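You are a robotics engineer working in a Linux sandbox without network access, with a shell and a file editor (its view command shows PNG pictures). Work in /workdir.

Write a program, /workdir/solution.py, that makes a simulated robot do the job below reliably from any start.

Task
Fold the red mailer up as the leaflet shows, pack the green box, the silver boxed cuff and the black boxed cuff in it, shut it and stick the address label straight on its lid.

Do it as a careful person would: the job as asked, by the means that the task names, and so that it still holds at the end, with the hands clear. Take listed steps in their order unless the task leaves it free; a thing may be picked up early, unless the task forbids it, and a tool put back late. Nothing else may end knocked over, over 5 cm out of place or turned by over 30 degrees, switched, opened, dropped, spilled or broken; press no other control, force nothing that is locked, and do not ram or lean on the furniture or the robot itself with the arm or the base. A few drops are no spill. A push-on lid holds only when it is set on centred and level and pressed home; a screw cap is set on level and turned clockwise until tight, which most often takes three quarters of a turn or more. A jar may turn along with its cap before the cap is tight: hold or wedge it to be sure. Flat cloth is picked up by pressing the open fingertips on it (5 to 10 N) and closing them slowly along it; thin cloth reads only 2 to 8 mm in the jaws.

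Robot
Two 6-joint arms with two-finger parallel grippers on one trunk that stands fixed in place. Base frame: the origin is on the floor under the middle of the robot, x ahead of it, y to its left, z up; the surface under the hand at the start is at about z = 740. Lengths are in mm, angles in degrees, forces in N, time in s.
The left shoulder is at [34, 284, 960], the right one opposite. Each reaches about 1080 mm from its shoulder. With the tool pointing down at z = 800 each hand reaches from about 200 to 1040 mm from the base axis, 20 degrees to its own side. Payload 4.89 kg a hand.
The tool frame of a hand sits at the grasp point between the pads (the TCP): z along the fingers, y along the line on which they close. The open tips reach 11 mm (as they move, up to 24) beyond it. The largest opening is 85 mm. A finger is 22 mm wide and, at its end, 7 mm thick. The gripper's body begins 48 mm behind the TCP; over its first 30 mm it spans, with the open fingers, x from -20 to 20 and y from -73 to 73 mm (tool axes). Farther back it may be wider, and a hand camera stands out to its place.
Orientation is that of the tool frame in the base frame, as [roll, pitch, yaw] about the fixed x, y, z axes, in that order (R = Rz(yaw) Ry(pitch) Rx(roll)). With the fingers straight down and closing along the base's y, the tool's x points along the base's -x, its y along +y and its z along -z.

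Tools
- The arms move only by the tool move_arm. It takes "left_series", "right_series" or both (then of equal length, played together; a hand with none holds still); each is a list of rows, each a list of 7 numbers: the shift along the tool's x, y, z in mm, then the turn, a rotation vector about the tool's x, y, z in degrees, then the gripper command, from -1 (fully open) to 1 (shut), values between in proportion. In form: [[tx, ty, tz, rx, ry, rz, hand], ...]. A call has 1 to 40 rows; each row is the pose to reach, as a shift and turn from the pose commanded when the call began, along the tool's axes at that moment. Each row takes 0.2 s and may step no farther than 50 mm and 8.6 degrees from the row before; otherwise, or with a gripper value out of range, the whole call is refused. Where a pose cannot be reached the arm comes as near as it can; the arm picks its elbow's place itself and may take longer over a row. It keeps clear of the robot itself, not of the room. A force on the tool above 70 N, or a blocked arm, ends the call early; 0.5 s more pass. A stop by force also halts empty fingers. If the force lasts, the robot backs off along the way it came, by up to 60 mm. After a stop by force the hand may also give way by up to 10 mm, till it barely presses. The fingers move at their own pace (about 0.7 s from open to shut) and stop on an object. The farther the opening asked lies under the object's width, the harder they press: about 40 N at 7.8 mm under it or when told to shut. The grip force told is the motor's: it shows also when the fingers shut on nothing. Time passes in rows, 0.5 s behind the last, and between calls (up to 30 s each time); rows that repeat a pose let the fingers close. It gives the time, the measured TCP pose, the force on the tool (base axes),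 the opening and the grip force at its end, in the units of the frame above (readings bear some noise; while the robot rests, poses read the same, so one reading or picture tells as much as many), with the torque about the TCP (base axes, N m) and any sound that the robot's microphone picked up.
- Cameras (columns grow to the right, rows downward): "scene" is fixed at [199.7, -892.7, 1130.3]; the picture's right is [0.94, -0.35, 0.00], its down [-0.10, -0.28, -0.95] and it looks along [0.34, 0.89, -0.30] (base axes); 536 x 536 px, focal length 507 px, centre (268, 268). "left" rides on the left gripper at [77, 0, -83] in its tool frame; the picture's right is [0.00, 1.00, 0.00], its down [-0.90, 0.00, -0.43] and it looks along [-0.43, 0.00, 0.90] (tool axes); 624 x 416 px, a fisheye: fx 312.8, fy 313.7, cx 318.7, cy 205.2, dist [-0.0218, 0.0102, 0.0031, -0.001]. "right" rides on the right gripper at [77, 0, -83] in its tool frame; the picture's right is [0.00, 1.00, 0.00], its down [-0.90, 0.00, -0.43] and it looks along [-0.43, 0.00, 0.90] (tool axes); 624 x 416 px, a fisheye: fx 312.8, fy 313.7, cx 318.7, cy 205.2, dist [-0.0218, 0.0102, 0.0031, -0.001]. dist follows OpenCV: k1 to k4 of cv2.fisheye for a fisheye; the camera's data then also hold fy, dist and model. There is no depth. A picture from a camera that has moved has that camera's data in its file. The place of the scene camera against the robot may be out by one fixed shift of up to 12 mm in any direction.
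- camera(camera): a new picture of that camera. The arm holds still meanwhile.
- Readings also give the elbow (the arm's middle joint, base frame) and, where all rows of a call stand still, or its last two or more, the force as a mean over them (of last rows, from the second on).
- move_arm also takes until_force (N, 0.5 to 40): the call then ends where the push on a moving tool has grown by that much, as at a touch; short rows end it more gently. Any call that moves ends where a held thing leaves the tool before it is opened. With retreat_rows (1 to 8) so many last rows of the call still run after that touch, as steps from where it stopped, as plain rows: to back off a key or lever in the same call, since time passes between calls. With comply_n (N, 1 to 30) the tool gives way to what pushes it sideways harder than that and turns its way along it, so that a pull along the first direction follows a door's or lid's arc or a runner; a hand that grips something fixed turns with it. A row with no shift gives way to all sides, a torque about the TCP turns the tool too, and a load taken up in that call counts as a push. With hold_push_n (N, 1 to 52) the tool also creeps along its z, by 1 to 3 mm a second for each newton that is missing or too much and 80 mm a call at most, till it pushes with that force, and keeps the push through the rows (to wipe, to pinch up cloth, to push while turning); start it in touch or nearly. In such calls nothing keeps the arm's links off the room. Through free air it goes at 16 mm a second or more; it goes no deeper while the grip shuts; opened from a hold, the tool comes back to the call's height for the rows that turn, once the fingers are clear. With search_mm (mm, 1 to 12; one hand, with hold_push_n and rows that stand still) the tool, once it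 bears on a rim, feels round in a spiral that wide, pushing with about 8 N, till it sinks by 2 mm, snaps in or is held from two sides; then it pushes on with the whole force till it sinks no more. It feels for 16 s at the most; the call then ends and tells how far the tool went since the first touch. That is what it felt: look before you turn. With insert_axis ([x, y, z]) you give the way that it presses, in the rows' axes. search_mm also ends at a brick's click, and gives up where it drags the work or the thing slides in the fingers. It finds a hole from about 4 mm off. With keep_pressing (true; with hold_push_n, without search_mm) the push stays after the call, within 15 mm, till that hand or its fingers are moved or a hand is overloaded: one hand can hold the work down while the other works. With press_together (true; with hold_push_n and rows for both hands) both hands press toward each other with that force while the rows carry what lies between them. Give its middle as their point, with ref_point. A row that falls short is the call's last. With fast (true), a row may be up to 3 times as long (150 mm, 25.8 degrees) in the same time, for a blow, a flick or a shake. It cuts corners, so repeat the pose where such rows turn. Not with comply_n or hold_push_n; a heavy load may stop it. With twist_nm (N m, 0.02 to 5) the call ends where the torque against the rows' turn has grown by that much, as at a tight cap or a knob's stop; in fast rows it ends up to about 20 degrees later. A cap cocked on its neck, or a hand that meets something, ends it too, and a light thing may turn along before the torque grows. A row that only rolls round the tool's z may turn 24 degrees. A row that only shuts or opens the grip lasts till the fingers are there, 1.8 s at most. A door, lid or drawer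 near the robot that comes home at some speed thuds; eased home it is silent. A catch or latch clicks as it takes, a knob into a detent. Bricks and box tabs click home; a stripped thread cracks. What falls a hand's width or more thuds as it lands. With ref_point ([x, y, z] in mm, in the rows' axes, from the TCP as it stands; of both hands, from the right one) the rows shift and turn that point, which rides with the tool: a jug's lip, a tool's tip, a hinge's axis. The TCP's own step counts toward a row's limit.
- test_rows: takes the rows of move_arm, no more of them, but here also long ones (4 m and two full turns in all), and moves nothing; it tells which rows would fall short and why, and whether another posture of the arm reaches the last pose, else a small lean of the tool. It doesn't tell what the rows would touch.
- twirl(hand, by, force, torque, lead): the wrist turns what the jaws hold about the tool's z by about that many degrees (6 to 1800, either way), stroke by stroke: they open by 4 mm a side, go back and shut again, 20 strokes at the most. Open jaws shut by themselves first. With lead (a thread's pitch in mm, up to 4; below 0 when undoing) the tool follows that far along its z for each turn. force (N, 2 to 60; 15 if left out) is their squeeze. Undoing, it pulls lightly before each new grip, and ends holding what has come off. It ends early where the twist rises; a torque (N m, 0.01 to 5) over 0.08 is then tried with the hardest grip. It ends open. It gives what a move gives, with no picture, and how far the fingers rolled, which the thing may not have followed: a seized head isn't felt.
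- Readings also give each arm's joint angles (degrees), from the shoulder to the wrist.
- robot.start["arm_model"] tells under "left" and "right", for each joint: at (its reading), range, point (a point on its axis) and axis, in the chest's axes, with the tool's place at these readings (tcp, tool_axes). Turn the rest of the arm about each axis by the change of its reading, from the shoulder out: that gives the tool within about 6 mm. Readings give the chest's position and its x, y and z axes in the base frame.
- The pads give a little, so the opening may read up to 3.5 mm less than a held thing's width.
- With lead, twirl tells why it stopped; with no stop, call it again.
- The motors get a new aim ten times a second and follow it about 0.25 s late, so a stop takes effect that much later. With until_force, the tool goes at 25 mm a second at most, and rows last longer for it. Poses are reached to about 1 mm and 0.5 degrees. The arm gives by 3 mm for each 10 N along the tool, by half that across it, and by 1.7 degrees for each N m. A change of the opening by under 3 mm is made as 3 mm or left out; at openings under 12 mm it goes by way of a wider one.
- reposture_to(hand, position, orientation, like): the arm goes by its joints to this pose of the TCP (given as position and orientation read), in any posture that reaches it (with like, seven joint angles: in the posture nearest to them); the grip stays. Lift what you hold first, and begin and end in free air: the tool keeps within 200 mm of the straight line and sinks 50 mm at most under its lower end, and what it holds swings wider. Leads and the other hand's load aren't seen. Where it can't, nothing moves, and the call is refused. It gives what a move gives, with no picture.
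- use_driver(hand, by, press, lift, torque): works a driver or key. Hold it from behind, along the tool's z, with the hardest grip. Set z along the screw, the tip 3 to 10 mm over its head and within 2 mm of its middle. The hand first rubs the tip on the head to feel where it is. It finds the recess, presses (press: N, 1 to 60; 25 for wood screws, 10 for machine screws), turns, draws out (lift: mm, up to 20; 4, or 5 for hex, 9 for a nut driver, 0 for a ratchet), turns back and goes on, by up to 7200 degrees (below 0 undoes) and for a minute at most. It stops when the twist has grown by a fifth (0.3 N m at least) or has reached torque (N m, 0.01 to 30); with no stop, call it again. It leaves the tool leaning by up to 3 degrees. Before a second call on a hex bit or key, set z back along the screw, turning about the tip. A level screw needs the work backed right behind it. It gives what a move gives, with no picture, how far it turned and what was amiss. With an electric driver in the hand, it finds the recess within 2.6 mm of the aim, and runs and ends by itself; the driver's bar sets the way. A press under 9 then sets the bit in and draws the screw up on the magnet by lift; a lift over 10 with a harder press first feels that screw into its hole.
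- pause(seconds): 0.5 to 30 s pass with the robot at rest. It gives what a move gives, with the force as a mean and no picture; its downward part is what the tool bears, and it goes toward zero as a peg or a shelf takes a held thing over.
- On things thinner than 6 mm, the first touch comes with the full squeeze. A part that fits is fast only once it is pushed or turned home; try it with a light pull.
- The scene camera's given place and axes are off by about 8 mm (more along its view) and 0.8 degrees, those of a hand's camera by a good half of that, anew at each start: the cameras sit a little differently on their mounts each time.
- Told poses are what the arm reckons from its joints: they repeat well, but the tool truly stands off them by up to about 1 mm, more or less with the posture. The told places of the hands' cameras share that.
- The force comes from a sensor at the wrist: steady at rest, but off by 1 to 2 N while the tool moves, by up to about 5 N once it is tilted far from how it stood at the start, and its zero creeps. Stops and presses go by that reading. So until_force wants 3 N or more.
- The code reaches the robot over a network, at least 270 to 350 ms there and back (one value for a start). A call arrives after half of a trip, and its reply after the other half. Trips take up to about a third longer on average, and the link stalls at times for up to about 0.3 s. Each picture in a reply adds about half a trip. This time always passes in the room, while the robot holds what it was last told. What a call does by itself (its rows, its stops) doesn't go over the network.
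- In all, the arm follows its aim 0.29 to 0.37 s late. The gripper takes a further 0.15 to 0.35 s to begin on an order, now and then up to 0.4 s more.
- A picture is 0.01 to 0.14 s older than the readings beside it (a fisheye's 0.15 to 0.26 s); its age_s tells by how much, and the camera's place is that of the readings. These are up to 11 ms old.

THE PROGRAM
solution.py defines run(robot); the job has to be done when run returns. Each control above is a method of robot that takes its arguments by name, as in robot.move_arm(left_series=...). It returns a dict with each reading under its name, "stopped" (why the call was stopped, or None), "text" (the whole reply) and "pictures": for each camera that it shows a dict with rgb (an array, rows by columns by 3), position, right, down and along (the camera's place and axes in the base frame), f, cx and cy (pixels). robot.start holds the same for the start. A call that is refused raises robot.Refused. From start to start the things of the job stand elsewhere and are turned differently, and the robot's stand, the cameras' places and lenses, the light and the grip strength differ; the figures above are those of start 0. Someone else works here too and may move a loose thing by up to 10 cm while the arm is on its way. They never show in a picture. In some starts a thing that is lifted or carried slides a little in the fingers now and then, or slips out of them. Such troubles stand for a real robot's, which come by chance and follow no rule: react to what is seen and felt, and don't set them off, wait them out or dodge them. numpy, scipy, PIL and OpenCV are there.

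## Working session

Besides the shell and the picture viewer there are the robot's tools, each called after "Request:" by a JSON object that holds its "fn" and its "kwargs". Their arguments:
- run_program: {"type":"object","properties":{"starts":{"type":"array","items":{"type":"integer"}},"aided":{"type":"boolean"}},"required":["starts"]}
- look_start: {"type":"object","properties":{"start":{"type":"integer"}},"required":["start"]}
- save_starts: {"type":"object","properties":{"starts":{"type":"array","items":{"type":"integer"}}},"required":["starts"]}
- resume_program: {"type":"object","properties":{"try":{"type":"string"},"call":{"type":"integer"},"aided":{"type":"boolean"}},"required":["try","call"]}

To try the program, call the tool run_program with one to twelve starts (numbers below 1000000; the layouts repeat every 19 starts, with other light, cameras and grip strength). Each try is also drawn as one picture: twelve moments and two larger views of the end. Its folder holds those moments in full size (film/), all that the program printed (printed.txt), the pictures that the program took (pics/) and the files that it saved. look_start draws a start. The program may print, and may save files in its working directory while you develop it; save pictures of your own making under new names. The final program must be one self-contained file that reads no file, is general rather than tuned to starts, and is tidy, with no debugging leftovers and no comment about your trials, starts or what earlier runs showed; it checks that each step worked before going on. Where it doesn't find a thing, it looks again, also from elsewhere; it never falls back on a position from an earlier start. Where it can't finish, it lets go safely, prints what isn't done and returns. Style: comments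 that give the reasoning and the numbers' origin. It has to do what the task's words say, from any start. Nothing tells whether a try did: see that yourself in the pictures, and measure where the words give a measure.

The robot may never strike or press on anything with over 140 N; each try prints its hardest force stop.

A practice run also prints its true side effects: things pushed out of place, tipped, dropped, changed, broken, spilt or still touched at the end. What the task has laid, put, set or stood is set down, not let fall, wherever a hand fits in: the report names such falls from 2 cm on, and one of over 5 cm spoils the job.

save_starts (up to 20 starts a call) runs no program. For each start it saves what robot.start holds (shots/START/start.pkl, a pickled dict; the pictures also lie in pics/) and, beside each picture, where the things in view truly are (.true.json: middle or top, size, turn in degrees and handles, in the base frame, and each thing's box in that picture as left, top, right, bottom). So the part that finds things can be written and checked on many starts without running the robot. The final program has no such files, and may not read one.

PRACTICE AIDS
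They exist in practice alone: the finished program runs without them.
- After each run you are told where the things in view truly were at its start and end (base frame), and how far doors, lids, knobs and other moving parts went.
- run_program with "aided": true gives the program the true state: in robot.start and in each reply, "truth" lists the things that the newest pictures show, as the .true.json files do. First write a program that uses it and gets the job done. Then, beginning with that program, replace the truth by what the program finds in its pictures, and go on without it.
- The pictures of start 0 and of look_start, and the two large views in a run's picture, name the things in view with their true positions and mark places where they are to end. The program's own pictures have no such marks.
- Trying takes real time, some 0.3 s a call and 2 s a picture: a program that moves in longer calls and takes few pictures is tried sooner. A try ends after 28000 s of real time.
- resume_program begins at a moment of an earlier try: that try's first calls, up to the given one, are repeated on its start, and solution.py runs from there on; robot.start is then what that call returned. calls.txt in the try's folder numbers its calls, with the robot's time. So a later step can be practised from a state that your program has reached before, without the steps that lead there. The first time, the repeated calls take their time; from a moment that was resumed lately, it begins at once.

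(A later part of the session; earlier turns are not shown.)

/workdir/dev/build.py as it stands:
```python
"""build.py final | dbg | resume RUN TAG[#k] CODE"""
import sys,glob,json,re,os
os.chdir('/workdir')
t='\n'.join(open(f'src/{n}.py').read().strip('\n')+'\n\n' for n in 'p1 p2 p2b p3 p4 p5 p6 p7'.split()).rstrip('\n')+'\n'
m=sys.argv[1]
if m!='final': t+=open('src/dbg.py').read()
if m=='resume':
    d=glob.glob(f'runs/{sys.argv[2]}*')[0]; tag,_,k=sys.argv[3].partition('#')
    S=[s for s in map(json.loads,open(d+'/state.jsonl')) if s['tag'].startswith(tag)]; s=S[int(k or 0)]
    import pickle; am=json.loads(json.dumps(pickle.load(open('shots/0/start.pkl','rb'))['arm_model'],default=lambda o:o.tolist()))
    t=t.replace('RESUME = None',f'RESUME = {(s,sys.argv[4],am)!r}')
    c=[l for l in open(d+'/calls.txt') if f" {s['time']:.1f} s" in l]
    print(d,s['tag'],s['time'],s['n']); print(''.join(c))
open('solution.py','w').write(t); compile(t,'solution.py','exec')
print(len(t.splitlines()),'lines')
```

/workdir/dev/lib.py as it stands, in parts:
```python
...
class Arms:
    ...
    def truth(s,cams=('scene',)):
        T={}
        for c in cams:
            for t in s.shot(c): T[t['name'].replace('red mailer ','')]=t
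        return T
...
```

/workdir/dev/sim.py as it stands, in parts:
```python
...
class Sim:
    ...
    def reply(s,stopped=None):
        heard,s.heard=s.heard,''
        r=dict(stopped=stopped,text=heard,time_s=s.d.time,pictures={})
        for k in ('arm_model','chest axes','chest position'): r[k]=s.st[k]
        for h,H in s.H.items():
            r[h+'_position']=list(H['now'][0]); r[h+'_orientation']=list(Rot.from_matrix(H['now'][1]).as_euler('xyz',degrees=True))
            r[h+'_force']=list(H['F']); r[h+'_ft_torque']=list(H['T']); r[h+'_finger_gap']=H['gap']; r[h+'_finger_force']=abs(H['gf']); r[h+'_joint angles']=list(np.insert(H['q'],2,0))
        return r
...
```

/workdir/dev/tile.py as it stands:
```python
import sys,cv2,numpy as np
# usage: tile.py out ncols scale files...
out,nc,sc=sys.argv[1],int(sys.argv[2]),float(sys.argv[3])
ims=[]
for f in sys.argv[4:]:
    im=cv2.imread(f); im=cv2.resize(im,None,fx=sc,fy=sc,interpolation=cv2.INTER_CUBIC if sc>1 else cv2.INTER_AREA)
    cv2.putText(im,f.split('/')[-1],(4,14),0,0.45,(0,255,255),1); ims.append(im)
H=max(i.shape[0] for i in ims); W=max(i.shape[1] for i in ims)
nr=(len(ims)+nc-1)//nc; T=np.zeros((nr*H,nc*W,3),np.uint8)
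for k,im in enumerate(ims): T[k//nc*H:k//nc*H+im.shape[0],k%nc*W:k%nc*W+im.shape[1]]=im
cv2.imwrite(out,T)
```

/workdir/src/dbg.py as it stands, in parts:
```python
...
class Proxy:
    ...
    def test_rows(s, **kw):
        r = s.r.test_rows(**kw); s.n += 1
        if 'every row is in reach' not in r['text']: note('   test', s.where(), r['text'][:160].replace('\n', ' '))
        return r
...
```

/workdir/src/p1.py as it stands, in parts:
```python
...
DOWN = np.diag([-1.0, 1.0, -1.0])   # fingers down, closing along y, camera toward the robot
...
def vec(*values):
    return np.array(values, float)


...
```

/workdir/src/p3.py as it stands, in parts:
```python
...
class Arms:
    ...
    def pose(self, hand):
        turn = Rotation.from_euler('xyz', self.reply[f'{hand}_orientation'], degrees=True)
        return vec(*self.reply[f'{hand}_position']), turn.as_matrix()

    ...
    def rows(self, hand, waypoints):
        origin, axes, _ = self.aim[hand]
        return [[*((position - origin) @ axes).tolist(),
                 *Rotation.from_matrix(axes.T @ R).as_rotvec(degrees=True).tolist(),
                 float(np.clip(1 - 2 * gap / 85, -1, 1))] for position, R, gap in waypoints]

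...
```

```bash
cd /workdir && cat > /tmp/c.py <<'E'
print(job.reply['text'][:1500])
print(job.reply['left_joint angles'], job.reply['left_elbow'], job.reply['left_orientation'])
p,R=job.pose('left')
for w in [(p-60*R[:,2],R,None),(p+60*Z,R,None),(p+vec(40,0,0),R,None),(p+vec(-10,0,0),R,None),(p,DOWN,None)]:
    w=(w[0],w[1],24)
    print(job.robot.test_rows(left_series=job.rows('left',[w]))['text'][:600])
E
python dev/build.py resume 097_start8 'peel' "$(cat /tmp/c.py)"
```

```text
runs/097_start8 peel  1047.7 591
591 1047.7 s move_arm

1787 lines
```

Request:
{"fn": "resume_program", "kwargs": {"try": "097_start8", "call": 596, "aided": true}}

```text
start 8: the program ran to its end; ended at 1059 s after 5 calls; force stops 1, the hardest at 70 N; side effects: none; picture: runs/098_start8/film.png
truly, at the start (base frame, mm): red mailer middle [398.0, 69.0, 741.0], turned -110.0 degrees; green box middle [373.0, 382.0, 751.0], turned 106.0 degrees; red mailer inside top [401.0, 67.0, 743.0], turned -110.0 degrees; boxed cuff middle [654.0, -167.0, 774.0], turned -14.0 degrees; boxed cuff middle [561.0, -337.0, 774.0], turned 150.0 degrees; address label middle [583.0, 359.0, 815.0], turned -103.0 degrees; label feeder middle [616.0, 352.0, 777.0], turned -103.0 degrees; red mailer left inner wall middle [478.0, 293.0, 741.0], turned to 0.0 degrees (shut 90.0, open 0.0); red mailer right lid wing middle [551.0, -127.0, 741.0], turned to 0.0 degrees (shut 90.0, open 0.0); red mailer left wall top middle [464.0, 253.0, 741.0], turned to 0.0 degrees (shut 90.0, open 0.0); red mailer left back ear middle [544.0, 165.0, 741.0], turned to 0.0 degrees (shut 90.0, open 0.0); red mailer left outer wall middle [449.0, 213.0, 741.0], turned to -0.0 degrees (shut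 90.0, open 0.0); red mailer tuck flap middle [690.0, -37.0, 741.0], turned to -0.0 degrees (shut 90.0, open 0.0); red mailer lid middle [596.0, -3.0, 741.0], turned to -0.0 degrees (shut 90.0, open 0.0); red mailer right back ear middle [448.0, -99.0, 741.0], turned to 0.0 degrees (shut 90.0, open 0.0); red mailer left lid wing middle [640.0, 121.0, 741.0], turned to 0.0 degrees (shut 90.0, open 0.0)
truly, at the end (base frame, mm): red mailer middle [509.0, -78.0, 741.0], turned -90.0 degrees; green box middle [520.0, -77.0, 754.0], turned 179.0 degrees; red mailer inside top [513.0, -78.0, 743.0], turned -90.0 degrees; boxed cuff middle [520.0, -23.0, 777.0], turned -1.0 degrees; boxed cuff middle [519.0, -134.0, 777.0], turned 179.0 degrees; address label middle [583.0, 359.0, 815.0], turned -103.0 degrees; label feeder middle [616.0, 352.0, 777.0], turned -103.0 degrees; red mailer right wall top middle [508.0, -189.0, 820.0], turned to 94.1 degrees (shut 90.0, open 0.0); red mailer right lid wing middle [509.0, -181.0, 789.0], turned to 89.3 degrees (shut 90.0, open 0.0); red mailer right outer wall middle [508.0, -192.0, 781.0], turned to 89.7 degrees (shut 90.0, open 0.0); red mailer right front ear middle [472.0, -188.0, 780.0], turned to 89.6 degrees (shut 90.0, open 0.0); red mailer right inner wall middle [508.0, -185.0, 781.0], turned to 85.4 degrees (shut 90.0, open 0.0); red mailer right back ear middle [544.0, -189.0, 779.0], turned to 89.6 degrees (shut 90.0, open 0.0); red mailer lid middle [509.0, -78.0, 819.0], turned to 90.8 degrees (shut 90.0, open 0.0); red mailer tuck flap middle [445.0, -78.0, 780.0], turned to 88.9 degrees (shut 90.0, open 0.0); red mailer front wall middle [442.0, -78.0, 781.0], turned to 89.3 degrees (shut 90.0, open 0.0)
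truly, parts that move: red mailer left inner wall turns from 90 (shut) to 0 (open) degrees: 0 at the start, 0 to 105 on the way, 86.5 at the end; red mailer right lid wing turns from 90 (shut) to 0 (open) degrees: 0 at the start, -18.5 to 170.3 on the way, 89.3 at the end; red mailer left wall top turns from 90 (shut) to 0 (open) degrees: 0 at the start, 0 to 98.4 on the way, 93 at the end; red mailer left back ear turns from 90 (shut) to 0 (open) degrees: 0 at the start, -39 to 166 on the way, 89.6 at the end; red mailer left outer wall turns from 90 (shut) to 0 (open) degrees: -0 at the start, -0 to 90.3 on the way, 89.7 at the end; red mailer tuck flap turns from 90 (shut) to 0 (open) degrees: -0 at the start, -0 to 115.3 on the way, 88.9 at the end; red mailer lid turns from 90 (shut) to 0 (open) degrees: -0 at the start, -59.9 to 90.8 on the way, 90.8 at the end; red mailer right back ear turns from 90 (shut) to 0 (open) degrees: 0 at the start, -78.6 to 159 on the way, 89.6 at the end
time_s: 1057.2
left_position: [487.2, 342.2, 892.7]
left_orientation: [134.2, 0.0, 76.6]
left_force: [-1.6, -0.4, 0.2]
left_ft_torque: [0.05, -0.15, 0.02]
left_finger_gap: 24.3
left_finger_force: 0.0
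left_joint angles: [-22.6, 8.5, 0.0, 159.1, 207.2, 65.1, -116.9]
left_elbow: [121.0, 438.1, 1380.1]
left hand out of reach, approached as far as the arm can: row 19 (row 19: the arm would meet the robot's body; short by 20.0 mm and 9.0 degrees)
right_position: [489.8, -307.6, 994.3]
right_orientation: [-179.9, -0.1, -179.9]
right_force: [0.1, 0.0, 0.0]
right_ft_torque: [-0.02, 0.05, -0.02]
right_finger_gap: 0.0
right_finger_force: 16.7
right_joint angles: [-2.9, -5.3, 0.0, 117.3, 111.8, 90.1, -3.0]
right_elbow: [21.0, -411.0, 1383.2]
left joints allow a turn about the tool's z of: [50.0, -290.0]
chest position: [-0.1, -0.1, 960.0]
chest axes: [[1.0, 0.0, 0.0001], [0.0, 1.0, 0.0], [-0.0001, 0.0, 1.0]]
stops so far: 1, the hardest at 70 N
[-22.6, 8.5, 0.0, 159.1, 207.2, 65.1, -116.9] [121.0, 438.1, 1380.1] [134.2, 0.0, 76.6]
left hand would fall short: row 1 (row 1: the arm would meet the robot's body; short by 60.0 mm and 0.0 degrees; no clear posture reaches the last pose from here; it does with the tool turned by [3.0, 15.0, 0.0] degrees about the base axes)
every row is in reach
every row is in reach
left hand would fall short: row 1 (row 1: the arm would meet the robot's body; short by 10.0 mm and 0.0 degrees; no clear posture reaches the last pose from here; it does with the tool turned by [3.0, 15.0, 0.0] degrees about the base axes)
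every row is in reach
end 1057.2 calls 5
```

```bash
cd /workdir && cat src/p4.py src/p2b.py; cat runs/097_start22/log.txt | cut -c1-250; ls runs/097_start22/pics
```

```text
# -------------------------------------------------------------------------------------------- eyes

class Thing:
    """Something to pack: who fetches it, the fingertip heights to grip it at, and its x, y, yaw."""

    def __init__(self, name, hand, size, heights):
        self.name, self.hand, self.size, self.heights = name, hand, size, heights
        self.place = None
        self.shine = 0.0


class Eyes(Arms):
    """Keeps track of the mailer and finds the loose things."""

    def __init__(self, robot):
        super().__init__(robot)
        self.mounts = {camera: np.zeros(6) for camera in CAMERAS}
        self.gains = {}
        self.place = None
        self.angles = dict.fromkeys(MAILER.creases, 0.0)
        self.green = Thing('green box', 'left', GREEN, (4, 10))
        self.cuffs = [Thing('boxed cuff', 'right', CUFF, (40, 52)) for _ in range(2)]

    @property
    def origin(self):
        return vec(*self.place[:2], TABLE)

    @property
    def axes(self):
        return rot(Z, self.place[2])

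    def tip(self, point, R, gap=0, offset=(0, 0)):
        """Waypoint that puts the fingertips' plane, at this offset in it, on a point of the mailer frame."""
        R = self.axes @ R
        return self.origin + self.axes @ vec(*point) - R @ vec(*offset, tip_reach(gap)), R, gap

    def tip_point(self, hand, offset=(0, 0)):
        position, R = self.pose(hand)
        return (position + R @ vec(*offset, tip_reach(min(85, self.gap(hand)))) - self.origin) @ self.axes

    def local(self, place):
        """A place on the table in the mailer frame."""
        return ((vec(*place[:2], TABLE) - self.origin) @ self.axes)[:2]

    def in_tray(self, place):
        return bool((np.abs(self.local(place)) < (HALF_DEPTH, 113)).all())

    def view(self, camera):
        """A new picture, its colour cast taken out by bringing the table to a set tint."""
        arms = np.vstack([self.arm_points(hand) for hand in HAND.values()])
        view = View(camera, self.robot.camera(camera=camera)['pictures'][camera], self.mounts[camera], arms)
        table = view.rgb[wood(view.rgb) > 0]
        if camera not in self.gains and len(table) > 20000:
            tint = np.median(table, 0)
            self.gains[camera] = (WOOD_TINT * tint[1] / tint).astype(np.float32)
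        view.rgb = view.rgb * self.gains.get(camera, 1)
        return view

    def survey(self):
        """Find the flat blank, and use its known outline to find how each camera sits on its mount."""
        flat = np.zeros(len(MAILER.creases))
        for _ in range(3):
            views = [self.view(camera) for camera in CAMERAS]
            card = np.vstack([v.on_level(np.argwhere(red(v.rgb) > 0)[:, ::-1], 3) for v in views])
            if len(card) > 2000:
                # The middle of the blank's area lies some 70 mm toward the lid from the floor's.
                state = search(MAILER, np.r_[np.median(card, 0)[:2] - (70, 0), 0, flat], views, 180, 45)
                self.place = state[:3]
                # Turning the hands a quarter each way tells a camera's shift from the blank's.
                for yaw, left, right, height, tilt in ((0, 190, -190, 250, 0), (-90, 100, -230, 220, 0),
                                                       (90, 230, -100, 220, 0), (0, 150, -150, 200, -25)):
                    self.play({hand: [self.tip((70, y, height), lean(tilt, 0, yaw), 85)]
                               for hand, y in (('left', left), ('right', right))})
                    views += [self.view('left'), self.view('right')]
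                doubt = np.r_[20, 20, 10, flat]
                state = fit(MAILER, state, doubt, views[:5], (20, 14, 10))
                # The doubts of the mounts are the errors that the data sheet allows.
                mounts = [(self.mounts[camera], np.repeat((12, 0.8) if camera == 'scene' else (4, 0.5), 3))
                          for camera in CAMERAS]
                state = fit(MAILER, state, doubt, views, (16, 12, 8, 5, 3, 2, 2), mounts)
                self.place = state[:3]
                if all(self.agreement(state, [v for v in views if v.name == camera]) > 0.65 for camera in CAMERAS):
                    return
                for mount in self.mounts.values():
                    mount[:] = 0
            self.play({hand: [(vec(520, side * 200, TABLE + 320), DOWN, 85)] for side, hand in HAND.items()})
        raise Trouble('the flat mailer is not to be seen')

    @staticmethod
    def agreement(state, views):
        confirmed, sight = support(MAILER, state, views)
        return confirmed.sum() / (sight.sum() + 30)

    def settle(self, place, views, creases):
        """Fit the mailer near this place, trying the named creases through their whole range."""
        state = np.r_[place, list(self.angles.values())]
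        doubt = np.r_[8, 8, 3, np.full(len(self.angles), 1.0)]
        for crease in ('back', 'lid'):
            doubt[3 + MAILER.creases.index(crease)] = 3
        state = fit(MAILER, state, doubt, views)
        for crease in creases:
            k = 3 + MAILER.creases.index(crease)

            def merit(angle):
                confirmed, sight = support(MAILER, np.r_[state[:k], angle, state[k + 1:]], views, 3)
                return 2 * confirmed.sum() - sight.sum() - 0.05 * abs(angle - self.angles[crease])

            low, high, step = (-70, 131, 5) if 'ear' in crease else (-48, 91, 3) if crease == 'lid' else (-6, 118, 3)
            state[k] = max([state[k], *range(low, high, step)], key=merit)
            doubt[k] = 4
        return fit(MAILER, state, doubt, views, (6, 4, 3, 2, 2)) if creases else state

    def look(self, *creases):
        """Update the mailer's place, and measure the named creases."""
        views = [self.view(camera) for camera in CAMERAS]
        state = self.settle(self.place, views, creases)
        # A true fit has about 0.85 of its outline confirmed; less means it may have been moved.
        for enough, span in ((0.72, 132), (0.5, 264)):
            if self.agreement(state, views) < enough:
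                other = self.settle(search(MAILER, state, views, span, 30)[:3], views, creases)
                state = max(state, other, key=lambda s: self.agreement(s, views))
        if self.agreement(state, views) < 0.5:
            raise Trouble('the mailer does not look as it should')
        self.place = state[:3]
        self.angles.update({crease: state[3 + MAILER.creases.index(crease)] for crease in creases})

    def check_unmoved(self):
        before = self.place
        self.look()
        if (np.abs(self.place - before) > (12, 12, 4)).any():
            raise Trouble('the mailer has moved')

    def viewpoints(self, hand, near=None):
        """Yield a picture from where the hand is, then from ever more places over its side of the table."""
        yield self.view(hand)
        side = 1 if hand == 'left' else -1
        spots = [] if near is None else [(*near[:2], 0), (near[0] + 60, near[1], 40)]
        spots += [(x, side * y, yaw) for yaw in (0, -60 * side)
                  for x, y in ((540, 300), (400, 330), (700, 330), (560, 500), (480, 120))]
        for x, y, yaw in spots:
            spot = vec(x, y, TABLE + OVER_LID), lean(yaw=yaw), 85
            if self.reaches(hand, spot):
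                self.rise(hand, OVER_LID)
                self.move(hand, spot)
                yield self.view(hand)

    def find(self, thing):
        for view in self.viewpoints(thing.hand, thing.place):
            if thing is self.green:
                places = [vec(*f[1:]) for model in (GREEN_BOX, GREEN_TOP)
                          for f in find_patches(model, GREEN, GREEN[2], view) if f[0] > 0.6
                          and self.in_tray(f[1:]) == (model is GREEN_TOP) and greenness(view, f[1:]) > 0.04][:1]
            else:
                below = self.pose(thing.hand)[0]
                others = [cuff.place for cuff in self.cuffs if cuff is not thing and cuff.place is not None]
                places = [vec(*f[1:]) for f in find_frames(view, below[:2], max(120, below[2] - TABLE))
                          if f[0] > 0.3 and all(np.linalg.norm(f[1:3] - other[:2]) > 40 for other in others)]
            if places:
                near = places[0] if thing.place is None else thing.place
                thing.place = min(places, key=lambda place: np.linalg.norm(place[:2] - near[:2]))
                thing.shine = shine(view, thing.place, thing.size[2])
                return
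        raise Trouble(f'the {thing.name} is not to be seen')

    def find_label(self):
        """The label's x, y and yaw on its feeder. Its x axis points away from the overhanging edge."""
        for view in self.viewpoints('left'):
            for share, x, y, yaw in find_patches(sheet(FEEDER[2]), (LABEL, LABEL), FEEDER[2], view):
                dark, yaw = max((feeder_share(view, (x, y, a)), a) for a in yaw % 90 + vec(-180, -90, 0, 90))
                if share > 0.75 and dark > 0.75:
                    return vec(x, y, yaw)
        raise Trouble('the label is not to be seen')


def grid(place, xs, ys, height):
    """Points on a level grid in the axes of a thing at this x, y and yaw."""
    return vec(*place[:2], TABLE + height) + np.stack(np.meshgrid(xs, ys, 0), -1)[:, :, 0] @ rot(Z, place[2]).T


def find_frames(view, centre, span):
    """Look for the gold frame round the top of a cuff's glass case, within span of centre.

    Gives (score, x, y, yaw), the best first. A frame scores 0.5 to 0.8 and other things under 0.2.
    """
    light = cv2.blur(view.rgb[..., 0], (15, 15)) + 20
    image = np.dstack([(view.rgb[..., 1] - view.rgb[..., 2]) / light, black(view.rgb) < 0]).astype(np.float32)

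    def scores(place, half, cell):
        steps = np.arange(-int(half / cell), int(half / cell) + 1) * cell
        plane = grid(place, steps, steps, CUFF[2] - 1)
        yellow, clear = np.moveaxis(view.sample(view.project(plane), image), -1, 0)
        # The bars are 2 mm wide, so their middles lie 1 mm within the case's size.
        long, short, aside = (round(mm / cell) for mm in (CUFF[0] / 2 - 1, CUFF[1] / 2 - 1, 3.5))
        bars = []
        for axis, window, offset in ((0, (2 * long - 3, 1), short), (1, (1, 2 * short - 3), long)):
            # A bar is yellower than both its sides along its whole length.
            ridge = yellow - np.maximum(np.roll(yellow, aside, axis), np.roll(yellow, -aside, axis))
            bar = cv2.blur(np.clip(12 * ridge, -0.5, 1) * clear, window) / (cv2.blur(clear, window) + 0.3)
            bars += [np.roll(bar, offset, axis), np.roll(bar, -offset, axis)]
        # The best bar is left out, so that one strong line, like the table's edge, scores nothing.
        inner = (slice(long + aside, -long - aside),) * 2
        return np.sort(bars, 0)[:3].mean(0)[inner], plane[inner][..., :2]

    peaks = []
    for yaw in range(0, 180, 4):
        score, places = scores((*centre, yaw), span + 46, 1.5)
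        top = (score == cv2.dilate(score, np.ones((15, 15), np.uint8))) & (score > 0.12)
        peaks += [(value, *place, yaw) for value, place in zip(score[top], places[top])]
    found = []
    for _, x, y, yaw in sorted(peaks, reverse=True):
        if len(found) < 4 and all(np.hypot(x - f[1], y - f[2]) > 45 for f in found):
            found.append(max((score.max(), *places.reshape(-1, 2)[score.argmax()], a)
                             for a in range(yaw - 3, yaw + 4) for score, places in [scores((x, y, a), 50, 0.75)]))
    return sorted(found, reverse=True)


def find_patches(model, size, height, view):
    """Places where a thing of one colour, with a top of that size and height, fits the view.

    Gives (share of its outline confirmed, x, y, yaw), the best first.
    """
    found = []
    mask = cv2.morphologyEx((model.colour(view.rgb) > 0).astype(np.uint8), cv2.MORPH_OPEN, np.ones((2, 2)))
    for contour in cv2.findContours(mask, cv2.RETR_EXTERNAL, cv2.CHAIN_APPROX_NONE)[0]:
        points = view.on_level(contour[:, 0].astype(float), height)[:, :2].astype(np.float32)
        centre, sides, yaw = cv2.minAreaRect(points)
        # Side faces make a patch larger than the top, and a finger in front makes it smaller.
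        if len(contour) > 40 and 0.5 * size[1] < min(sides) and 0.7 * size[0] < max(sides) < 1.3 * size[0] + 20:
            for turn in (0,) if size[0] == size[1] else (0, 45, 90, 135):
                state = fit(model, (*centre, yaw + turn), vec(20, 20, 20), [view], (16, 12, 8, 5, 3, 2))
                confirmed, sight = support(model, state, [view], 3)
                found.append((confirmed.sum() / (sight.sum() + 10), *state))
    return sorted(found, reverse=True)


def greenness(view, place):
    """Green against red on the green box's greener faces: about 0.3, and 0 on pale look-alikes."""
    xs, ys = (np.linspace(-0.45 * side, 0.45 * side, 9) for side in GREEN[:2])
    rgb = [view.sample(view.project(grid(place, xs, ys, height))) for height in (2, GREEN[2])]
    return np.percentile(contrast(np.array(rgb), 1, 0), 85)


def shine(view, place, height):
    """Brightness of a thing's middle over that of the table; it tells silver from black."""
    middle = np.linspace(-14, 14, 15)
    rgb = view.sample(view.project(grid(place, middle, middle, height - 12)))
    return rgb.mean() / view.rgb[wood(view.rgb) > 0].mean()


def feeder_share(view, place):
    """How much of the feeder's grey top shows where it should: beyond the label, and at its sides."""
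    patches = [grid(place, np.linspace(57, 85, 5), np.linspace(-50, 50, 11), FEEDER[2]),
               grid(place, np.linspace(-18, 50, 11), (-55, 55), FEEDER[2])]
    rgb = np.vstack([view.sample(view.project(points)).reshape(-1, 3) for points in patches])
    return np.mean((rgb.max(1) < 175) & (rgb.max(1) > 5) & (contrast(rgb, 0, 2) < 0.08))


== survey  t=0.0 call=0
  t=3.7 survey l n=3 p=[ 537.   214.9 1001.1] F=[ 0.  -0.1 -0.3] gap=85.3    
  t=3.7 survey r n=3 p=[ 470.9 -158.8 1000.6] F=[0.2 0.  0.4] gap=85.3    
  t=8.0 survey l n=12 p=[521.  126.2 971.6] F=[ 0.1 -0.1  0. ] gap=85.3    
  t=8.0 survey r n=12 p=[ 464.3 -198.4  971. ] F=[0.1 0.3 0. ] gap=85.3    
  t=14.4 survey l n=23 p=[544.5 254.5 971. ] F=[-0.2 -1.  -0.4] gap=85.3    
  t=14.4 survey r n=23 p=[486.4 -70.  971.4] F=[0.  0.2 0.2] gap=85.3    
  t=18.7 survey l n=12 p=[525.5 176.7 950.7] F=[ 0.3 -0.3 -0.8] gap=85.3    
  t=18.7 survey r n=12 p=[ 473.  -118.8  950.2] F=[0.4 0.1 0. ] gap=85.3    
LOOK t=18.7 place=[439.8  44.9 -11.8] err=[ 0.8 -0.1  0.2] tilt=0 agree=0.80 seen:  | true: 
== clear_table  t=18.7 call=15
  t=22.9 clear_table l n=5 p=[ 519.3  300.1 1020.5] F=[ 0.4 -0.4 -0.3] gap=85.3    
  t=22.9 clear_table r n=5 p=[ 519.9 -300.1 1020.1] F=[ 0.4  0.4 -0.5] gap=85.3    
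FIND t=22.9 boxed cuff [ 535.7 -299.4    1. ] shine=0.58 -> boxed cuff err=[-0.3 -0.4] 0.0
  t=28.4 clear_table/find/viewpoints/rise r n=2 p=[ 520.1 -299.9 1065.2] F=[0.3 0.2 0. ] gap=85.3    
  t=29.6 clear_table/find/viewpoints r n=1 p=[ 540.1 -300.1 1064.9] F=[0.3 0.4 0.3] gap=85.3    
  t=34.2 clear_table/find/viewpoints r n=4 p=[ 399.8 -329.8 1064.7] F=[0.3 1.1 0.1] gap=85.3    
  t=39.4 clear_table/find/viewpoints r n=8 p=[ 700.4 -330.3 1064.8] F=[-0.1  0.4  0.2] gap=85.3    
  t=44.0 clear_table/find/viewpoints r n=6 p=[ 559.8 -500.4 1064.8] F=[0.1 0.2 0.4] gap=85.3    
  t=49.5 clear_table/find/viewpoints r n=10 p=[ 480.1 -119.4 1065.2] F=[-0.2  0.1 -0.6] gap=85.3    
  t=54.8 clear_table/find/viewpoints r n=8 p=[ 540.3 -300.2 1065.1] F=[ 0.2  0.7 -0.1] gap=85.3    
  t=58.9 clear_table/find/viewpoints r n=4 p=[ 399.8 -330.3 1064.6] F=[ 0.2  0.3 -0.1] gap=85.3    
  t=63.8 clear_table/find/viewpoints r n=8 p=[ 700.1 -329.8 1064.4] F=[0.3 0.1 0.4] gap=85.3    
  t=68.3 clear_table/find/viewpoints r n=6 p=[ 560.4 -500.4 1064.6] F=[0.  0.2 0.2] gap=85.3    
  t=73.7 clear_table/find/viewpoints r n=10 p=[ 479.9 -120.1 1065. ] F=[ 0.7  0.1 -0.1] gap=85.3    
!! find(<<run_path>.Thing object at 0x7f7ccbee02d0>,): the boxed cuff is not to be seen
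!! clear_table(): the boxed cuff is not to be seen
  t=77.1 withdraw l n=2 p=[ 519.8  299.8 1020.2] F=[-0.1 -0.3 -0.1] gap=85.3    
  t=78.9 withdraw l n=4 p=[ 519.7  299.9 1080.9] F=[-0.3 -0.2 -0.6] gap=85.3    
  t=80.2 withdraw r n=2 p=[ 479.9 -120.1 1065. ] F=[ 0.5  0.3 -0.1] gap=85.3    
  t=82.0 withdraw r n=4 p=[ 479.6 -120.3 1125.4] F=[0.3 0.4 0.1] gap=85.3    
000_left.json
000_left.png
000_right.json
000_right.png
000_scene.json
000_scene.png
001_scene.json
001_scene.png
002_left.json
002_left.png
003_right.json
003_right.png
005_left.json
005_left.png
006_right.json
006_right.png
009_left.json
009_left.png
010_right.json
010_right.png
013_left.json
013_left.png
014_right.json
014_right.png
016_left.json
016_left.png
017_right.json
017_right.png
020_right.json
020_right.png
021_right.json
021_right.png
026_right.json
026_right.png
030_right.json
030_right.png
034_right.json
034_right.png
037_right.json
037_right.png
041_right.json
041_right.png
045_right.json
045_right.png
049_right.json
049_right.png
052_right.json
052_right.png
056_right.json
056_right.png
060_right.json
060_right.png
```

```bash
cd /workdir && python - <<'E'
import json
L=[json.loads(l) for l in open('runs/097_start22/truth.jsonl')]
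for d in L[-12:]:
    print(d['time_s'],[(t['centre'],t['yaw']) for t in d['truth'] if 'cuff' in t['name']])
E
cd runs/097_start22/pics && python /workdir/dev/tile.py /tmp/a.png 2 0.8 020_right.png 026_right.png 034_right.png 037_right.png
```

```text
22.9 [([692.0, -239.0, 774.0], -17.0), ([536.0, -299.0, 774.0], -179.0)]
22.9 [([692.0, -239.0, 774.0], -17.0), ([536.0, -299.0, 774.0], -179.0)]
29.6 [([692.0, -239.0, 774.0], -17.0), ([536.0, -299.0, 774.0], -179.0)]
34.2 [([692.0, -239.0, 774.0], -17.0), ([536.0, -299.0, 774.0], -179.0)]
39.4 [([692.0, -239.0, 774.0], -17.0), ([536.0, -299.0, 774.0], -179.0)]
44.0 [([692.0, -239.0, 774.0], -17.0), ([536.0, -299.0, 774.0], -179.0)]
49.5 [([692.0, -239.0, 774.0], -17.0), ([536.0, -299.0, 774.0], -179.0)]
54.8 [([692.0, -239.0, 774.0], -17.0), ([536.0, -299.0, 774.0], -179.0)]
58.9 [([692.0, -239.0, 774.0], -17.0), ([536.0, -299.0, 774.0], -179.0)]
63.8 [([692.0, -239.0, 774.0], -17.0), ([536.0, -299.0, 774.0], -179.0)]
68.3 [([692.0, -239.0, 774.0], -17.0), ([536.0, -299.0, 774.0], -179.0)]
73.7 [([692.0, -239.0, 774.0], -17.0), ([536.0, -299.0, 774.0], -179.0)]
```

View /tmp/a.png

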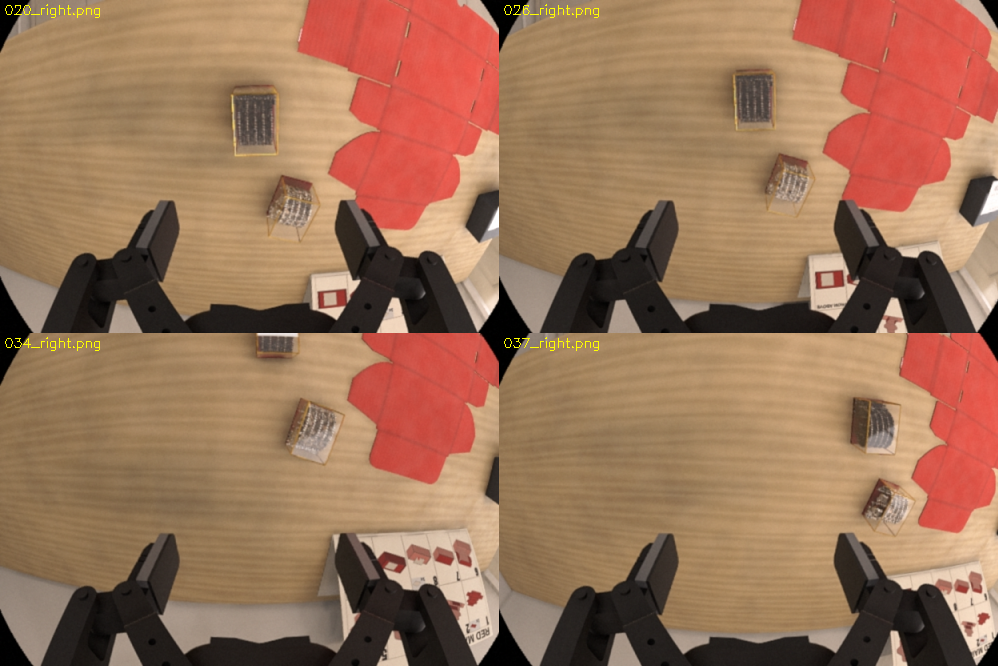

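```bash
cd /workdir && ls shots | sort -n | tr '\n' ' '; ls dev; cat dev/dr.py; sed -n 1,110p src/p2.py
```

```text
0 1 2 3 4 5 6 7 8 9 10 11 12 13 14 15 16 17 18 agr.py
avg.py
base0.py
build.py
cam.py
cuf.py
data.py
dr.py
ed.py
edges.py
g2.py
g3.py
grn.py
job.py
job_old.py
job_v1.py
kin.py
lib.py
ov.py
rep.py
res.py
sim.py
sumlog.py
tile.py
top.py
trk.py
vt.py
"""dr.py RUN PIC: overlay at the true state"""
from vt import *
import json,glob
run,pic=sys.argv[1:3]
d=glob.glob(f'/workdir/runs/{run}')[0]; L=shots(run)
S=[json.loads(l) for l in open(d+'/state.jsonl')][-1]; M={k:np.array(v) for k,v in S['mounts'].items()}
for tag,g,x,known,T in groups(L):
    if not os.path.basename(g[0]['file']).startswith(pic): continue
    V=[mk(t,M) for t in g]
    for v in V: v.rgb=v.rgb*np.array(S['gains'].get(v.name,1),np.float32)
    print(tag,dict(zip(AB,np.round(x)))); x=fit(MAILER,x,np.r_[2,2,1,np.full(16,1.)],V,(3,2)); print(np.round(x))
    ims=[draw(MAILER,x,v,1) for v in V]; H=max(i.shape[0] for i in ims)
    cv2.imwrite('/tmp/a.png',np.hstack([np.pad(i,((0,H-i.shape[0]),(0,0),(0,0))) for i in ims]))
# ------------------------------------------------------------------------------------------ models

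class Prism:
    """A convex outline with a thickness. Its sides show its colour unless they are cut card."""

    def __init__(self, outline, low, high, cut=lambda middle: False, spacing=6.0):
        a = np.array(outline, float)
        b = np.roll(a, -1, 0)
        out = (b - a)[:, ::-1] * (1, -1) / np.linalg.norm(b - a, axis=1)[:, None]
        out *= np.sign(np.sum(out * (a - a.mean(0)), 1))[:, None]
        self.normals = np.vstack([Z, -Z, np.column_stack([out, np.zeros(len(a))])])
        self.offsets = np.r_[high, -low, np.sum(out * a, 1)]
        self.coloured = np.array([True, True] + [not cut(m) for m in (a + b) / 2])
        edges = [(vec(*p, z), vec(*q, z)) for p, q in zip(a, b) for z in (low, high)]
        edges += [(vec(*p, low), vec(*p, high)) for p in a]
        # Evenly spaced points on the edges, and the edge's direction at each.
        spread = [(p + (q - p) * (k + 0.5) / n, unit(q - p)) for p, q in edges
                  for n in [int(np.linalg.norm(q - p) / spacing)] for k in range(n)]
        self.points, self.along = map(np.array, zip(*spread))
        # A coarse grid of points within, for the wide search.
        grid = np.stack(np.meshgrid(*[np.arange(u + 2 * spacing, v, 4 * spacing)
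                                      for u, v in zip(a.min(0), a.max(0))]), -1).reshape(-1, 2)
        grid = grid[(grid @ out.T < self.offsets[2:]).all(1)]
        self.within = np.column_stack([grid, np.full(len(grid), (low + high) / 2)])

    def hit(self, origin, rays):
        """Distance at which each ray enters (inf for a miss), and whether it meets colour there."""
        closing = self.normals @ rays.T
        t = (self.offsets - self.normals @ origin)[:, None] / np.where(closing == 0, 1e-9, closing)
        entry = np.where(closing < 0, t, -np.inf)
        near, far = entry.max(0), np.where(closing >= 0, t, np.inf).min(0)
        return np.where((near < far) & (near > 0), near, np.inf), self.coloured[entry.argmax(0)]


def rectangle(x0, x1, y0, y1):
    return [(x0, y0), (x1, y0), (x1, y1), (x0, y1)]


def blank():
    """The die-cut blank lying flat, as measured: name -> (parent, point on crease, axis, outline).

    A positive turn about the axis folds a panel the way the leaflet shows, 90 degrees being home.
    """
    tuck = [(275, 97), (325, 97), (336.3, 93.6), (343.6, 86), (346.4, 75)]
    panels = {
        'floor': (None, None, None, rectangle(-66.5, 66.5, -113, 113)),
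        'front': ('floor', (-66.5, 0), Y, rectangle(-146, -66.5, -110, 110)),
        'back': ('floor', (66.5, 0), -Y, rectangle(66.5, 145.5, -110, 110)),
        'lid': ('back', (145.5, 0), -Y, rectangle(145.5, 275, -102, 102)),
        'tuck': ('lid', (275, 0), -Y, tuck + [(x, -y) for x, y in tuck[::-1]]),
    }
    ear = [(70.5, 110), (143, 110), (141.3, 146.5), (127.5, 172), (70.5, 172)]
    wing = [(148, 102), (267.7, 102), (243, 171), (201.5, 171), (174.5, 151.4), (157.6, 132), (151, 119)]
    for side, name in HAND.items():
        for part, parent, crease, outline in (
                ('front ear', 'front', 110, [(-x, y) for x, y in ear]),
                ('back ear', 'back', 110, ear),
                ('wing', 'lid', 102, wing),
                ('outer', 'floor', 113, rectangle(-67.5, 67.5, 113, 192)),
                ('rim', f'{name} outer', 192, rectangle(-63, 63, 192, 199)),
                ('inner', f'{name} rim', 199, [(-63, 199), (63, 199), (60.7, 276), (-60.7, 276)])):
            panels[f'{name} {part}'] = (parent, (0, side * crease), side * X,
                                        [(x, side * y) for x, y in outline])
    return panels


class Model:
    """A thing that stands on the table. Its state is x, y, yaw and then the angles of its creases."""

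    def __init__(self, colour, prisms, black_hides=True):
        """black_hides: an edge against black is taken for a gripper's and not for the thing's own."""
        self.colour, self.prisms, self.black_hides = colour, prisms, black_hides

    def places(self, state):
        """Rotation and offset of each prism in the base frame."""
        return [(rot(Z, state[2]), vec(*state[:2], TABLE))] * len(self.prisms)


class Mailer(Model):
    def __init__(self, colour):
        self.panels = blank()
        self.creases = list(self.panels)[1:]
        prisms = []
        for name, (_, _, _, outline) in self.panels.items():
            folds = [(vec(*point), axis) for other, (parent, point, axis, _) in self.panels.items()
                     if parent and name in (other, parent)]
            prisms.append(Prism(outline, -1.5, 1.5, lambda middle: all(
                abs((middle - point) @ axis[1::-1]) > 0.1 for point, axis in folds)))
        super().__init__(colour, prisms)

    def places(self, state):
        at = {'floor': (rot(Z, state[2]), vec(*state[:2], TABLE + 1.5))}
        for name, angle in zip(self.creases, state[3:]):
            parent, point, axis, _ = self.panels[name]
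            (R, offset), turn, point = at[parent], rot(axis, angle), vec(*point, 0)
            at[name] = R @ turn, offset + R @ (point - turn @ point)
        return list(at.values())


# Colour tests. Each is positive on its colour and negative elsewhere, whatever the brightness.
# Red against green is 0.35 or more on the card and under 0.15 on the wood and on cut edges.

WOOD_TINT = vec(1.2, 1, 0.73)       # the table's mean colour in neutral light


def contrast(rgb, a, b):
    return (rgb[..., a] - rgb[..., b]) / (rgb[..., a] + rgb[..., b] + 20)


def red(rgb):
```

```bash
cd /workdir && sed -n 110,215p src/p2.py; cat dev/vt.py; cat dev/cuf.py | head -40; nproc
```

```text
def red(rgb):
    return contrast(rgb, 0, 1) - 0.26


def green(rgb):
    """Glare can bleach the box to as much red as green; wood always has more red."""
    return np.minimum(contrast(rgb, 1, 0) + 0.015, contrast(rgb, 1, 2) - 0.03)


def white(rgb):
    return np.minimum((rgb.min(-1) - 150) / 255, 0.08 - np.abs(contrast(rgb, 0, 2)))


def wood(rgb):
    return np.minimum(0.14 - np.abs(contrast(rgb, 0, 2) - 0.28), 0.2 - contrast(rgb, 0, 1))


def black(rgb):
    """The grippers: dark and without colour."""
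    return np.minimum((95 - rgb.max(-1)) / 255, 0.12 - np.maximum(abs(contrast(rgb, 0, 1)), abs(contrast(rgb, 0, 2))))


def block(length, width, low, high):
    return Prism(rectangle(-length / 2, length / 2, -width / 2, width / 2), low, high, spacing=3.0)


MAILER = Mailer(red)
GREEN_BOX = Model(green, [block(*GREEN[:2], 0, GREEN[2])])
# In the red light of the tray only the box's top looks green. The floor raises it by 3 mm.
GREEN_TOP = Model(green, [block(*GREEN[:2], GREEN[2] + 1, GREEN[2] + 3)])


def sheet(height):
    """The label lying level at this height."""
    return Model(white, [block(LABEL, LABEL, height - 0.2, height)], False)


# ------------------------------------------------------------------------------------------ vision

class View:
    """A picture and its camera. mount is the camera's error: a shift and a turn in its own axes.

    arms are points along the robot's arms as they stood then.
    """

    def __init__(self, name, picture, mount, arms):
        self.name, self.lens, self.mount, self.arms = name, picture, mount, arms
        self.rgb = np.asarray(picture['rgb'], np.float32)
        self.focal = vec(picture['f'], picture.get('fy') or picture['f'])
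        self.centre = vec(picture['cx'], picture['cy'])
        self.dist = picture['dist'] if picture.get('model') == 'fisheye' else None
        self.told_axes = np.column_stack([picture[k] for k in ('right', 'down', 'along')])

    def place(self):
        return (self.lens['position'] + self.told_axes @ self.mount[:3],
                self.told_axes @ cv2.Rodrigues(np.radians(self.mount[3:]))[0])

    def stretch(self, angle):
        return 1 + sum(k * angle ** (2 * n + 2) for n, k in enumerate(self.dist))

    def project(self, points):
        origin, axes = self.place()
        p = (points - origin) @ axes
        if self.dist is None:
            return self.centre + self.focal * p[..., :2] / np.maximum(p[..., 2:], 1)
        off_axis = np.linalg.norm(p[..., :2], axis=-1, keepdims=True) + 1e-9
        angle = np.minimum(np.arctan2(off_axis, p[..., 2:]), 1.5)
        return self.centre + self.focal * p[..., :2] / off_axis * angle * self.stretch(angle)

    def rays(self, pixels):
        q = (pixels - self.centre) / self.focal
        depth = np.ones_like(q[..., :1])
        if self.dist is not None:
            angle = radius = np.linalg.norm(q, axis=-1, keepdims=True) + 1e-9
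            for _ in range(4):
                angle = radius / self.stretch(angle)
            q, depth = q / radius * np.sin(angle), np.cos(angle)
        return np.concatenate([q, depth], -1) @ self.place()[1].T

    def on_level(self, pixels, height):
        """Where the rays through these pixels are at that height over the table."""
        origin, rays = self.place()[0], self.rays(pixels)
        return origin + rays * (TABLE + height - origin[2]) / np.minimum(rays[..., 2:], -1e-6)

    def shows(self, pixels):
        """The fisheye's corners are blind from 1.06 focal lengths out."""
        inside = ((pixels > 3) & (pixels < vec(*self.rgb.shape[1::-1]) - 4)).all(-1)
        return inside & (np.linalg.norm((pixels - self.centre) / self.focal, axis=-1) < 1.03)

    def clear(self, points):
        """Whether the line of sight to each point passes the arms, whose joints are 120 mm thick."""
        lines, arms = points - self.lens['position'], self.arms - self.lens['position']
        share = np.clip(lines @ arms.T / np.sum(lines ** 2, 1, keepdims=True), 0, 1)
        return (np.linalg.norm(share[..., None] * lines[:, None] - arms, axis=2) > 60).all(1)

    def sample(self, pixels, image=None):
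        """Values at a two-dimensional array of pixel positions; zero outside the picture."""
        return cv2.remap(self.rgb if image is None else image, pixels.astype(np.float32), None,
                         cv2.INTER_LINEAR)


class Outline:
    """The points at which a model's colour should end in a view, and where it is seen to end."""

    def __init__(self, model, state, view, reach):
        self.model, self.view = model, view
import sys,time; sys.path.insert(0,'/workdir/dev')
from data import *
exec(open('/workdir/src/p1.py').read()+open('/workdir/src/p2.py').read()+open('/workdir/src/p2b.py').read())
np.set_printoptions(precision=1,suppress=True,linewidth=200)
TN={'front':'front wall','back':'back wall','tuck':'tuck flap'}
def tname(n): return TN.get(n,n.replace('wing','lid wing').replace('outer','outer wall').replace('inner','inner wall').replace('rim','wall top'))
def tstate(T):
    m=T['red mailer']; return np.r_[m['centre'][:2],m['yaw']+90,[T[tname(n)]['now'] if tname(n) in T else np.nan for n in MAILER.creases]]
def merged(L):
    T={}
    for t in L: T.update(t['T'])
    return T
exec(open('/workdir/src/p3.py').read())
import pickle,types
_S0=pickle.load(open('/workdir/shots/0/start.pkl','rb'))
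def arms_of(t):
    A=Arms.__new__(Arms); A.robot=types.SimpleNamespace(start=_S0); A.reply={**_S0,**t}
    return np.vstack([A.arm_points(h) for h in ('left','right')])
def mk(t,M): return View(t['cam'],load(t['file']),M[t['cam']],arms_of(t))
def mounts(): return {c:np.zeros(6) for c in CAMERAS}
DOUBT={'scene':vec(12,12,12,.8,.8,.8),'left':vec(4,4,4,.5,.5,.5),'right':vec(4,4,4,.5,.5,.5)}
def calib(run,L=None):
    L=L or shots(run); S=[t for t in L if t['tag'] in('start','survey')]; M=mounts(); V=[mk(t,M) for t in S]
    x=search(MAILER,np.r_[450,0,0,np.zeros(16)],V[:6],200,45)
    x=fit(MAILER,x,np.r_[20,20,10,np.zeros(16)],V[3:6],(20,14,10))
    x=fit(MAILER,x,np.r_[20,20,10,np.zeros(16)],V,(16,12,8,5,3,2,2),[(M[c],DOUBT[c]) for c in CAMERAS])
    return L,M,V,x
def draw(model,x,v,sc=2,reach=3):
    im=cv2.resize(v.rgb[...,::-1].astype(np.uint8),None,fx=sc,fy=sc,interpolation=cv2.INTER_CUBIC); o=Outline(model,x,v,reach)
    for p,m,h in zip(o.pixels,o.miss,o.hidden): cv2.circle(im,tuple(int(u*16) for u in (p+.5)*sc-.5),20,(200,200,200) if h else (255,0,0) if np.isnan(m) else (0,160,0),-1,cv2.LINE_AA,4)
    return im
def groups(L):
    last=np.zeros(19); i=0
    while i<len(L):
        j=i
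        while j<len(L) and L[j]['time_s']==L[i]['time_s'] and L[j]['tag']==L[i]['tag']: j+=1
        T=merged(L[i:j]); known=np.zeros(19,bool)
        if 'red mailer' in T: x=tstate(T); known=np.isfinite(x); last=np.where(known,x,last)
        elif T:
            for k,n in enumerate(MAILER.creases):
                if tname(n) in T: last=last.copy(); last[3+k]=T[tname(n)]['now']; known[3+k]=True
        yield L[i]['tag'],list({t['cam']:t for t in L[i:j]}.values()),last,known,T
        i=j
AB=['x','y','yaw']+[''.join(w[0] for w in n.split()) for n in MAILER.creases]
from vt import *
def rep(F,C):
    o=[]
    for s,x,y,a in F:
        k=min(C,key=lambda k:np.hypot(k['centre'][0]-x,k['centre'][1]-y)); d=np.hypot(k['centre'][0]-x,k['centre'][1]-y)
        o.append(f"{s:.2f}:"+(f"{d:.1f}/{(a-k['yaw']+90)%180-90:.0f}" if d<15 else 'X'))
    return ' '.join(o)
for run in sys.argv[1:]:
    L,M,V,x=calib(run); C=[k for t in L[:15] for k in t['truth'] if k['name']=='boxed cuff']
    t0=time.time(); print(run,'wide',rep(find_frames([v for v in V if v.name=='right'],(560,-270),300),C),round(time.time()-t0,1),end=' | ')
    for t in L:
        C=[k for k in t['truth'] if k['name']=='boxed cuff']
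        if t['tag'] in('pick','Packed') and t['cam']=='right' and C:
            p=vec(*t['right_position'][:2]); k=min(C,key=lambda k:np.linalg.norm(p-k['centre'][:2]))
            print(rep(find_frames([mk(t,M)],k['centre'][:2],110,3*(t['tag']=='Packed'))[:3],C),end=' | ')
    print()
2
```

Request:
{"fn": "save_starts", "kwargs": {"starts": [22,40,41,42,43,44,45,46,47,48,49,50,51,52,53,54,55,56,57,58]}}

```text
shots/22: start.pkl, pics/000_scene.true.json, pics/000_right.true.json, pics/000_left.true.json
shots/40: start.pkl, pics/000_scene.true.json, pics/000_right.true.json, pics/000_left.true.json
shots/41: start.pkl, pics/000_scene.true.json, pics/000_right.true.json, pics/000_left.true.json
shots/42: start.pkl, pics/000_scene.true.json, pics/000_right.true.json, pics/000_left.true.json
shots/43: start.pkl, pics/000_scene.true.json, pics/000_right.true.json, pics/000_left.true.json
shots/44: start.pkl, pics/000_scene.true.json, pics/000_right.true.json, pics/000_left.true.json
shots/45: start.pkl, pics/000_scene.true.json, pics/000_right.true.json, pics/000_left.true.json
shots/46: start.pkl, pics/000_scene.true.json, pics/000_right.true.json, pics/000_left.true.json
shots/47: start.pkl, pics/000_scene.true.json, pics/000_right.true.json, pics/000_left.true.json
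shots/48: start.pkl, pics/000_scene.true.json, pics/000_right.true.json, pics/000_left.true.json
shots/49: start.pkl, pics/000_scene.true.json, pics/000_right.true.json, pics/000_left.true.json
shots/50: start.pkl, pics/000_scene.true.json, pics/000_right.true.json, pics/000_left.true.json
shots/51: start.pkl, pics/000_scene.true.json, pics/000_right.true.json, pics/000_left.true.json
shots/52: start.pkl, pics/000_scene.true.json, pics/000_right.true.json, pics/000_left.true.json
shots/53: start.pkl, pics/000_scene.true.json, pics/000_right.true.json, pics/000_left.true.json
shots/54: start.pkl, pics/000_scene.true.json, pics/000_right.true.json, pics/000_left.true.json
shots/55: start.pkl, pics/000_scene.true.json, pics/000_right.true.json, pics/000_left.true.json
shots/56: start.pkl, pics/000_scene.true.json, pics/000_right.true.json, pics/000_left.true.json
shots/57: start.pkl, pics/000_scene.true.json, pics/000_right.true.json, pics/000_left.true.json
shots/58: start.pkl, pics/000_scene.true.json, pics/000_right.true.json, pics/000_left.true.json
```

Request:
{"fn": "save_starts", "kwargs": {"starts": [60,61,62,63,64,65,66,67,68,69,70,71,72,73,74,75,76,77,78,79]}}

```text
shots/60: start.pkl, pics/000_scene.true.json, pics/000_right.true.json, pics/000_left.true.json
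shots/61: start.pkl, pics/000_scene.true.json, pics/000_right.true.json, pics/000_left.true.json
shots/62: start.pkl, pics/000_scene.true.json, pics/000_right.true.json, pics/000_left.true.json
shots/63: start.pkl, pics/000_scene.true.json, pics/000_right.true.json, pics/000_left.true.json
shots/64: start.pkl, pics/000_scene.true.json, pics/000_right.true.json, pics/000_left.true.json
shots/65: start.pkl, pics/000_scene.true.json, pics/000_right.true.json, pics/000_left.true.json
shots/66: start.pkl, pics/000_scene.true.json, pics/000_right.true.json, pics/000_left.true.json
shots/67: start.pkl, pics/000_scene.true.json, pics/000_right.true.json, pics/000_left.true.json
shots/68: start.pkl, pics/000_scene.true.json, pics/000_right.true.json, pics/000_left.true.json
shots/69: start.pkl, pics/000_scene.true.json, pics/000_right.true.json, pics/000_left.true.json
shots/70: start.pkl, pics/000_scene.true.json, pics/000_right.true.json, pics/000_left.true.json
shots/71: start.pkl, pics/000_scene.true.json, pics/000_right.true.json, pics/000_left.true.json
shots/72: start.pkl, pics/000_scene.true.json, pics/000_right.true.json, pics/000_left.true.json
shots/73: start.pkl, pics/000_scene.true.json, pics/000_right.true.json, pics/000_left.true.json
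shots/74: start.pkl, pics/000_scene.true.json, pics/000_right.true.json, pics/000_left.true.json
shots/75: start.pkl, pics/000_scene.true.json, pics/000_right.true.json, pics/000_left.true.json
shots/76: start.pkl, pics/000_scene.true.json, pics/000_right.true.json, pics/000_left.true.json
shots/77: start.pkl, pics/000_scene.true.json, pics/000_right.true.json, pics/000_left.true.json
shots/78: start.pkl, pics/000_scene.true.json, pics/000_right.true.json, pics/000_left.true.json
shots/79: start.pkl, pics/000_scene.true.json, pics/000_right.true.json, pics/000_left.true.json
```

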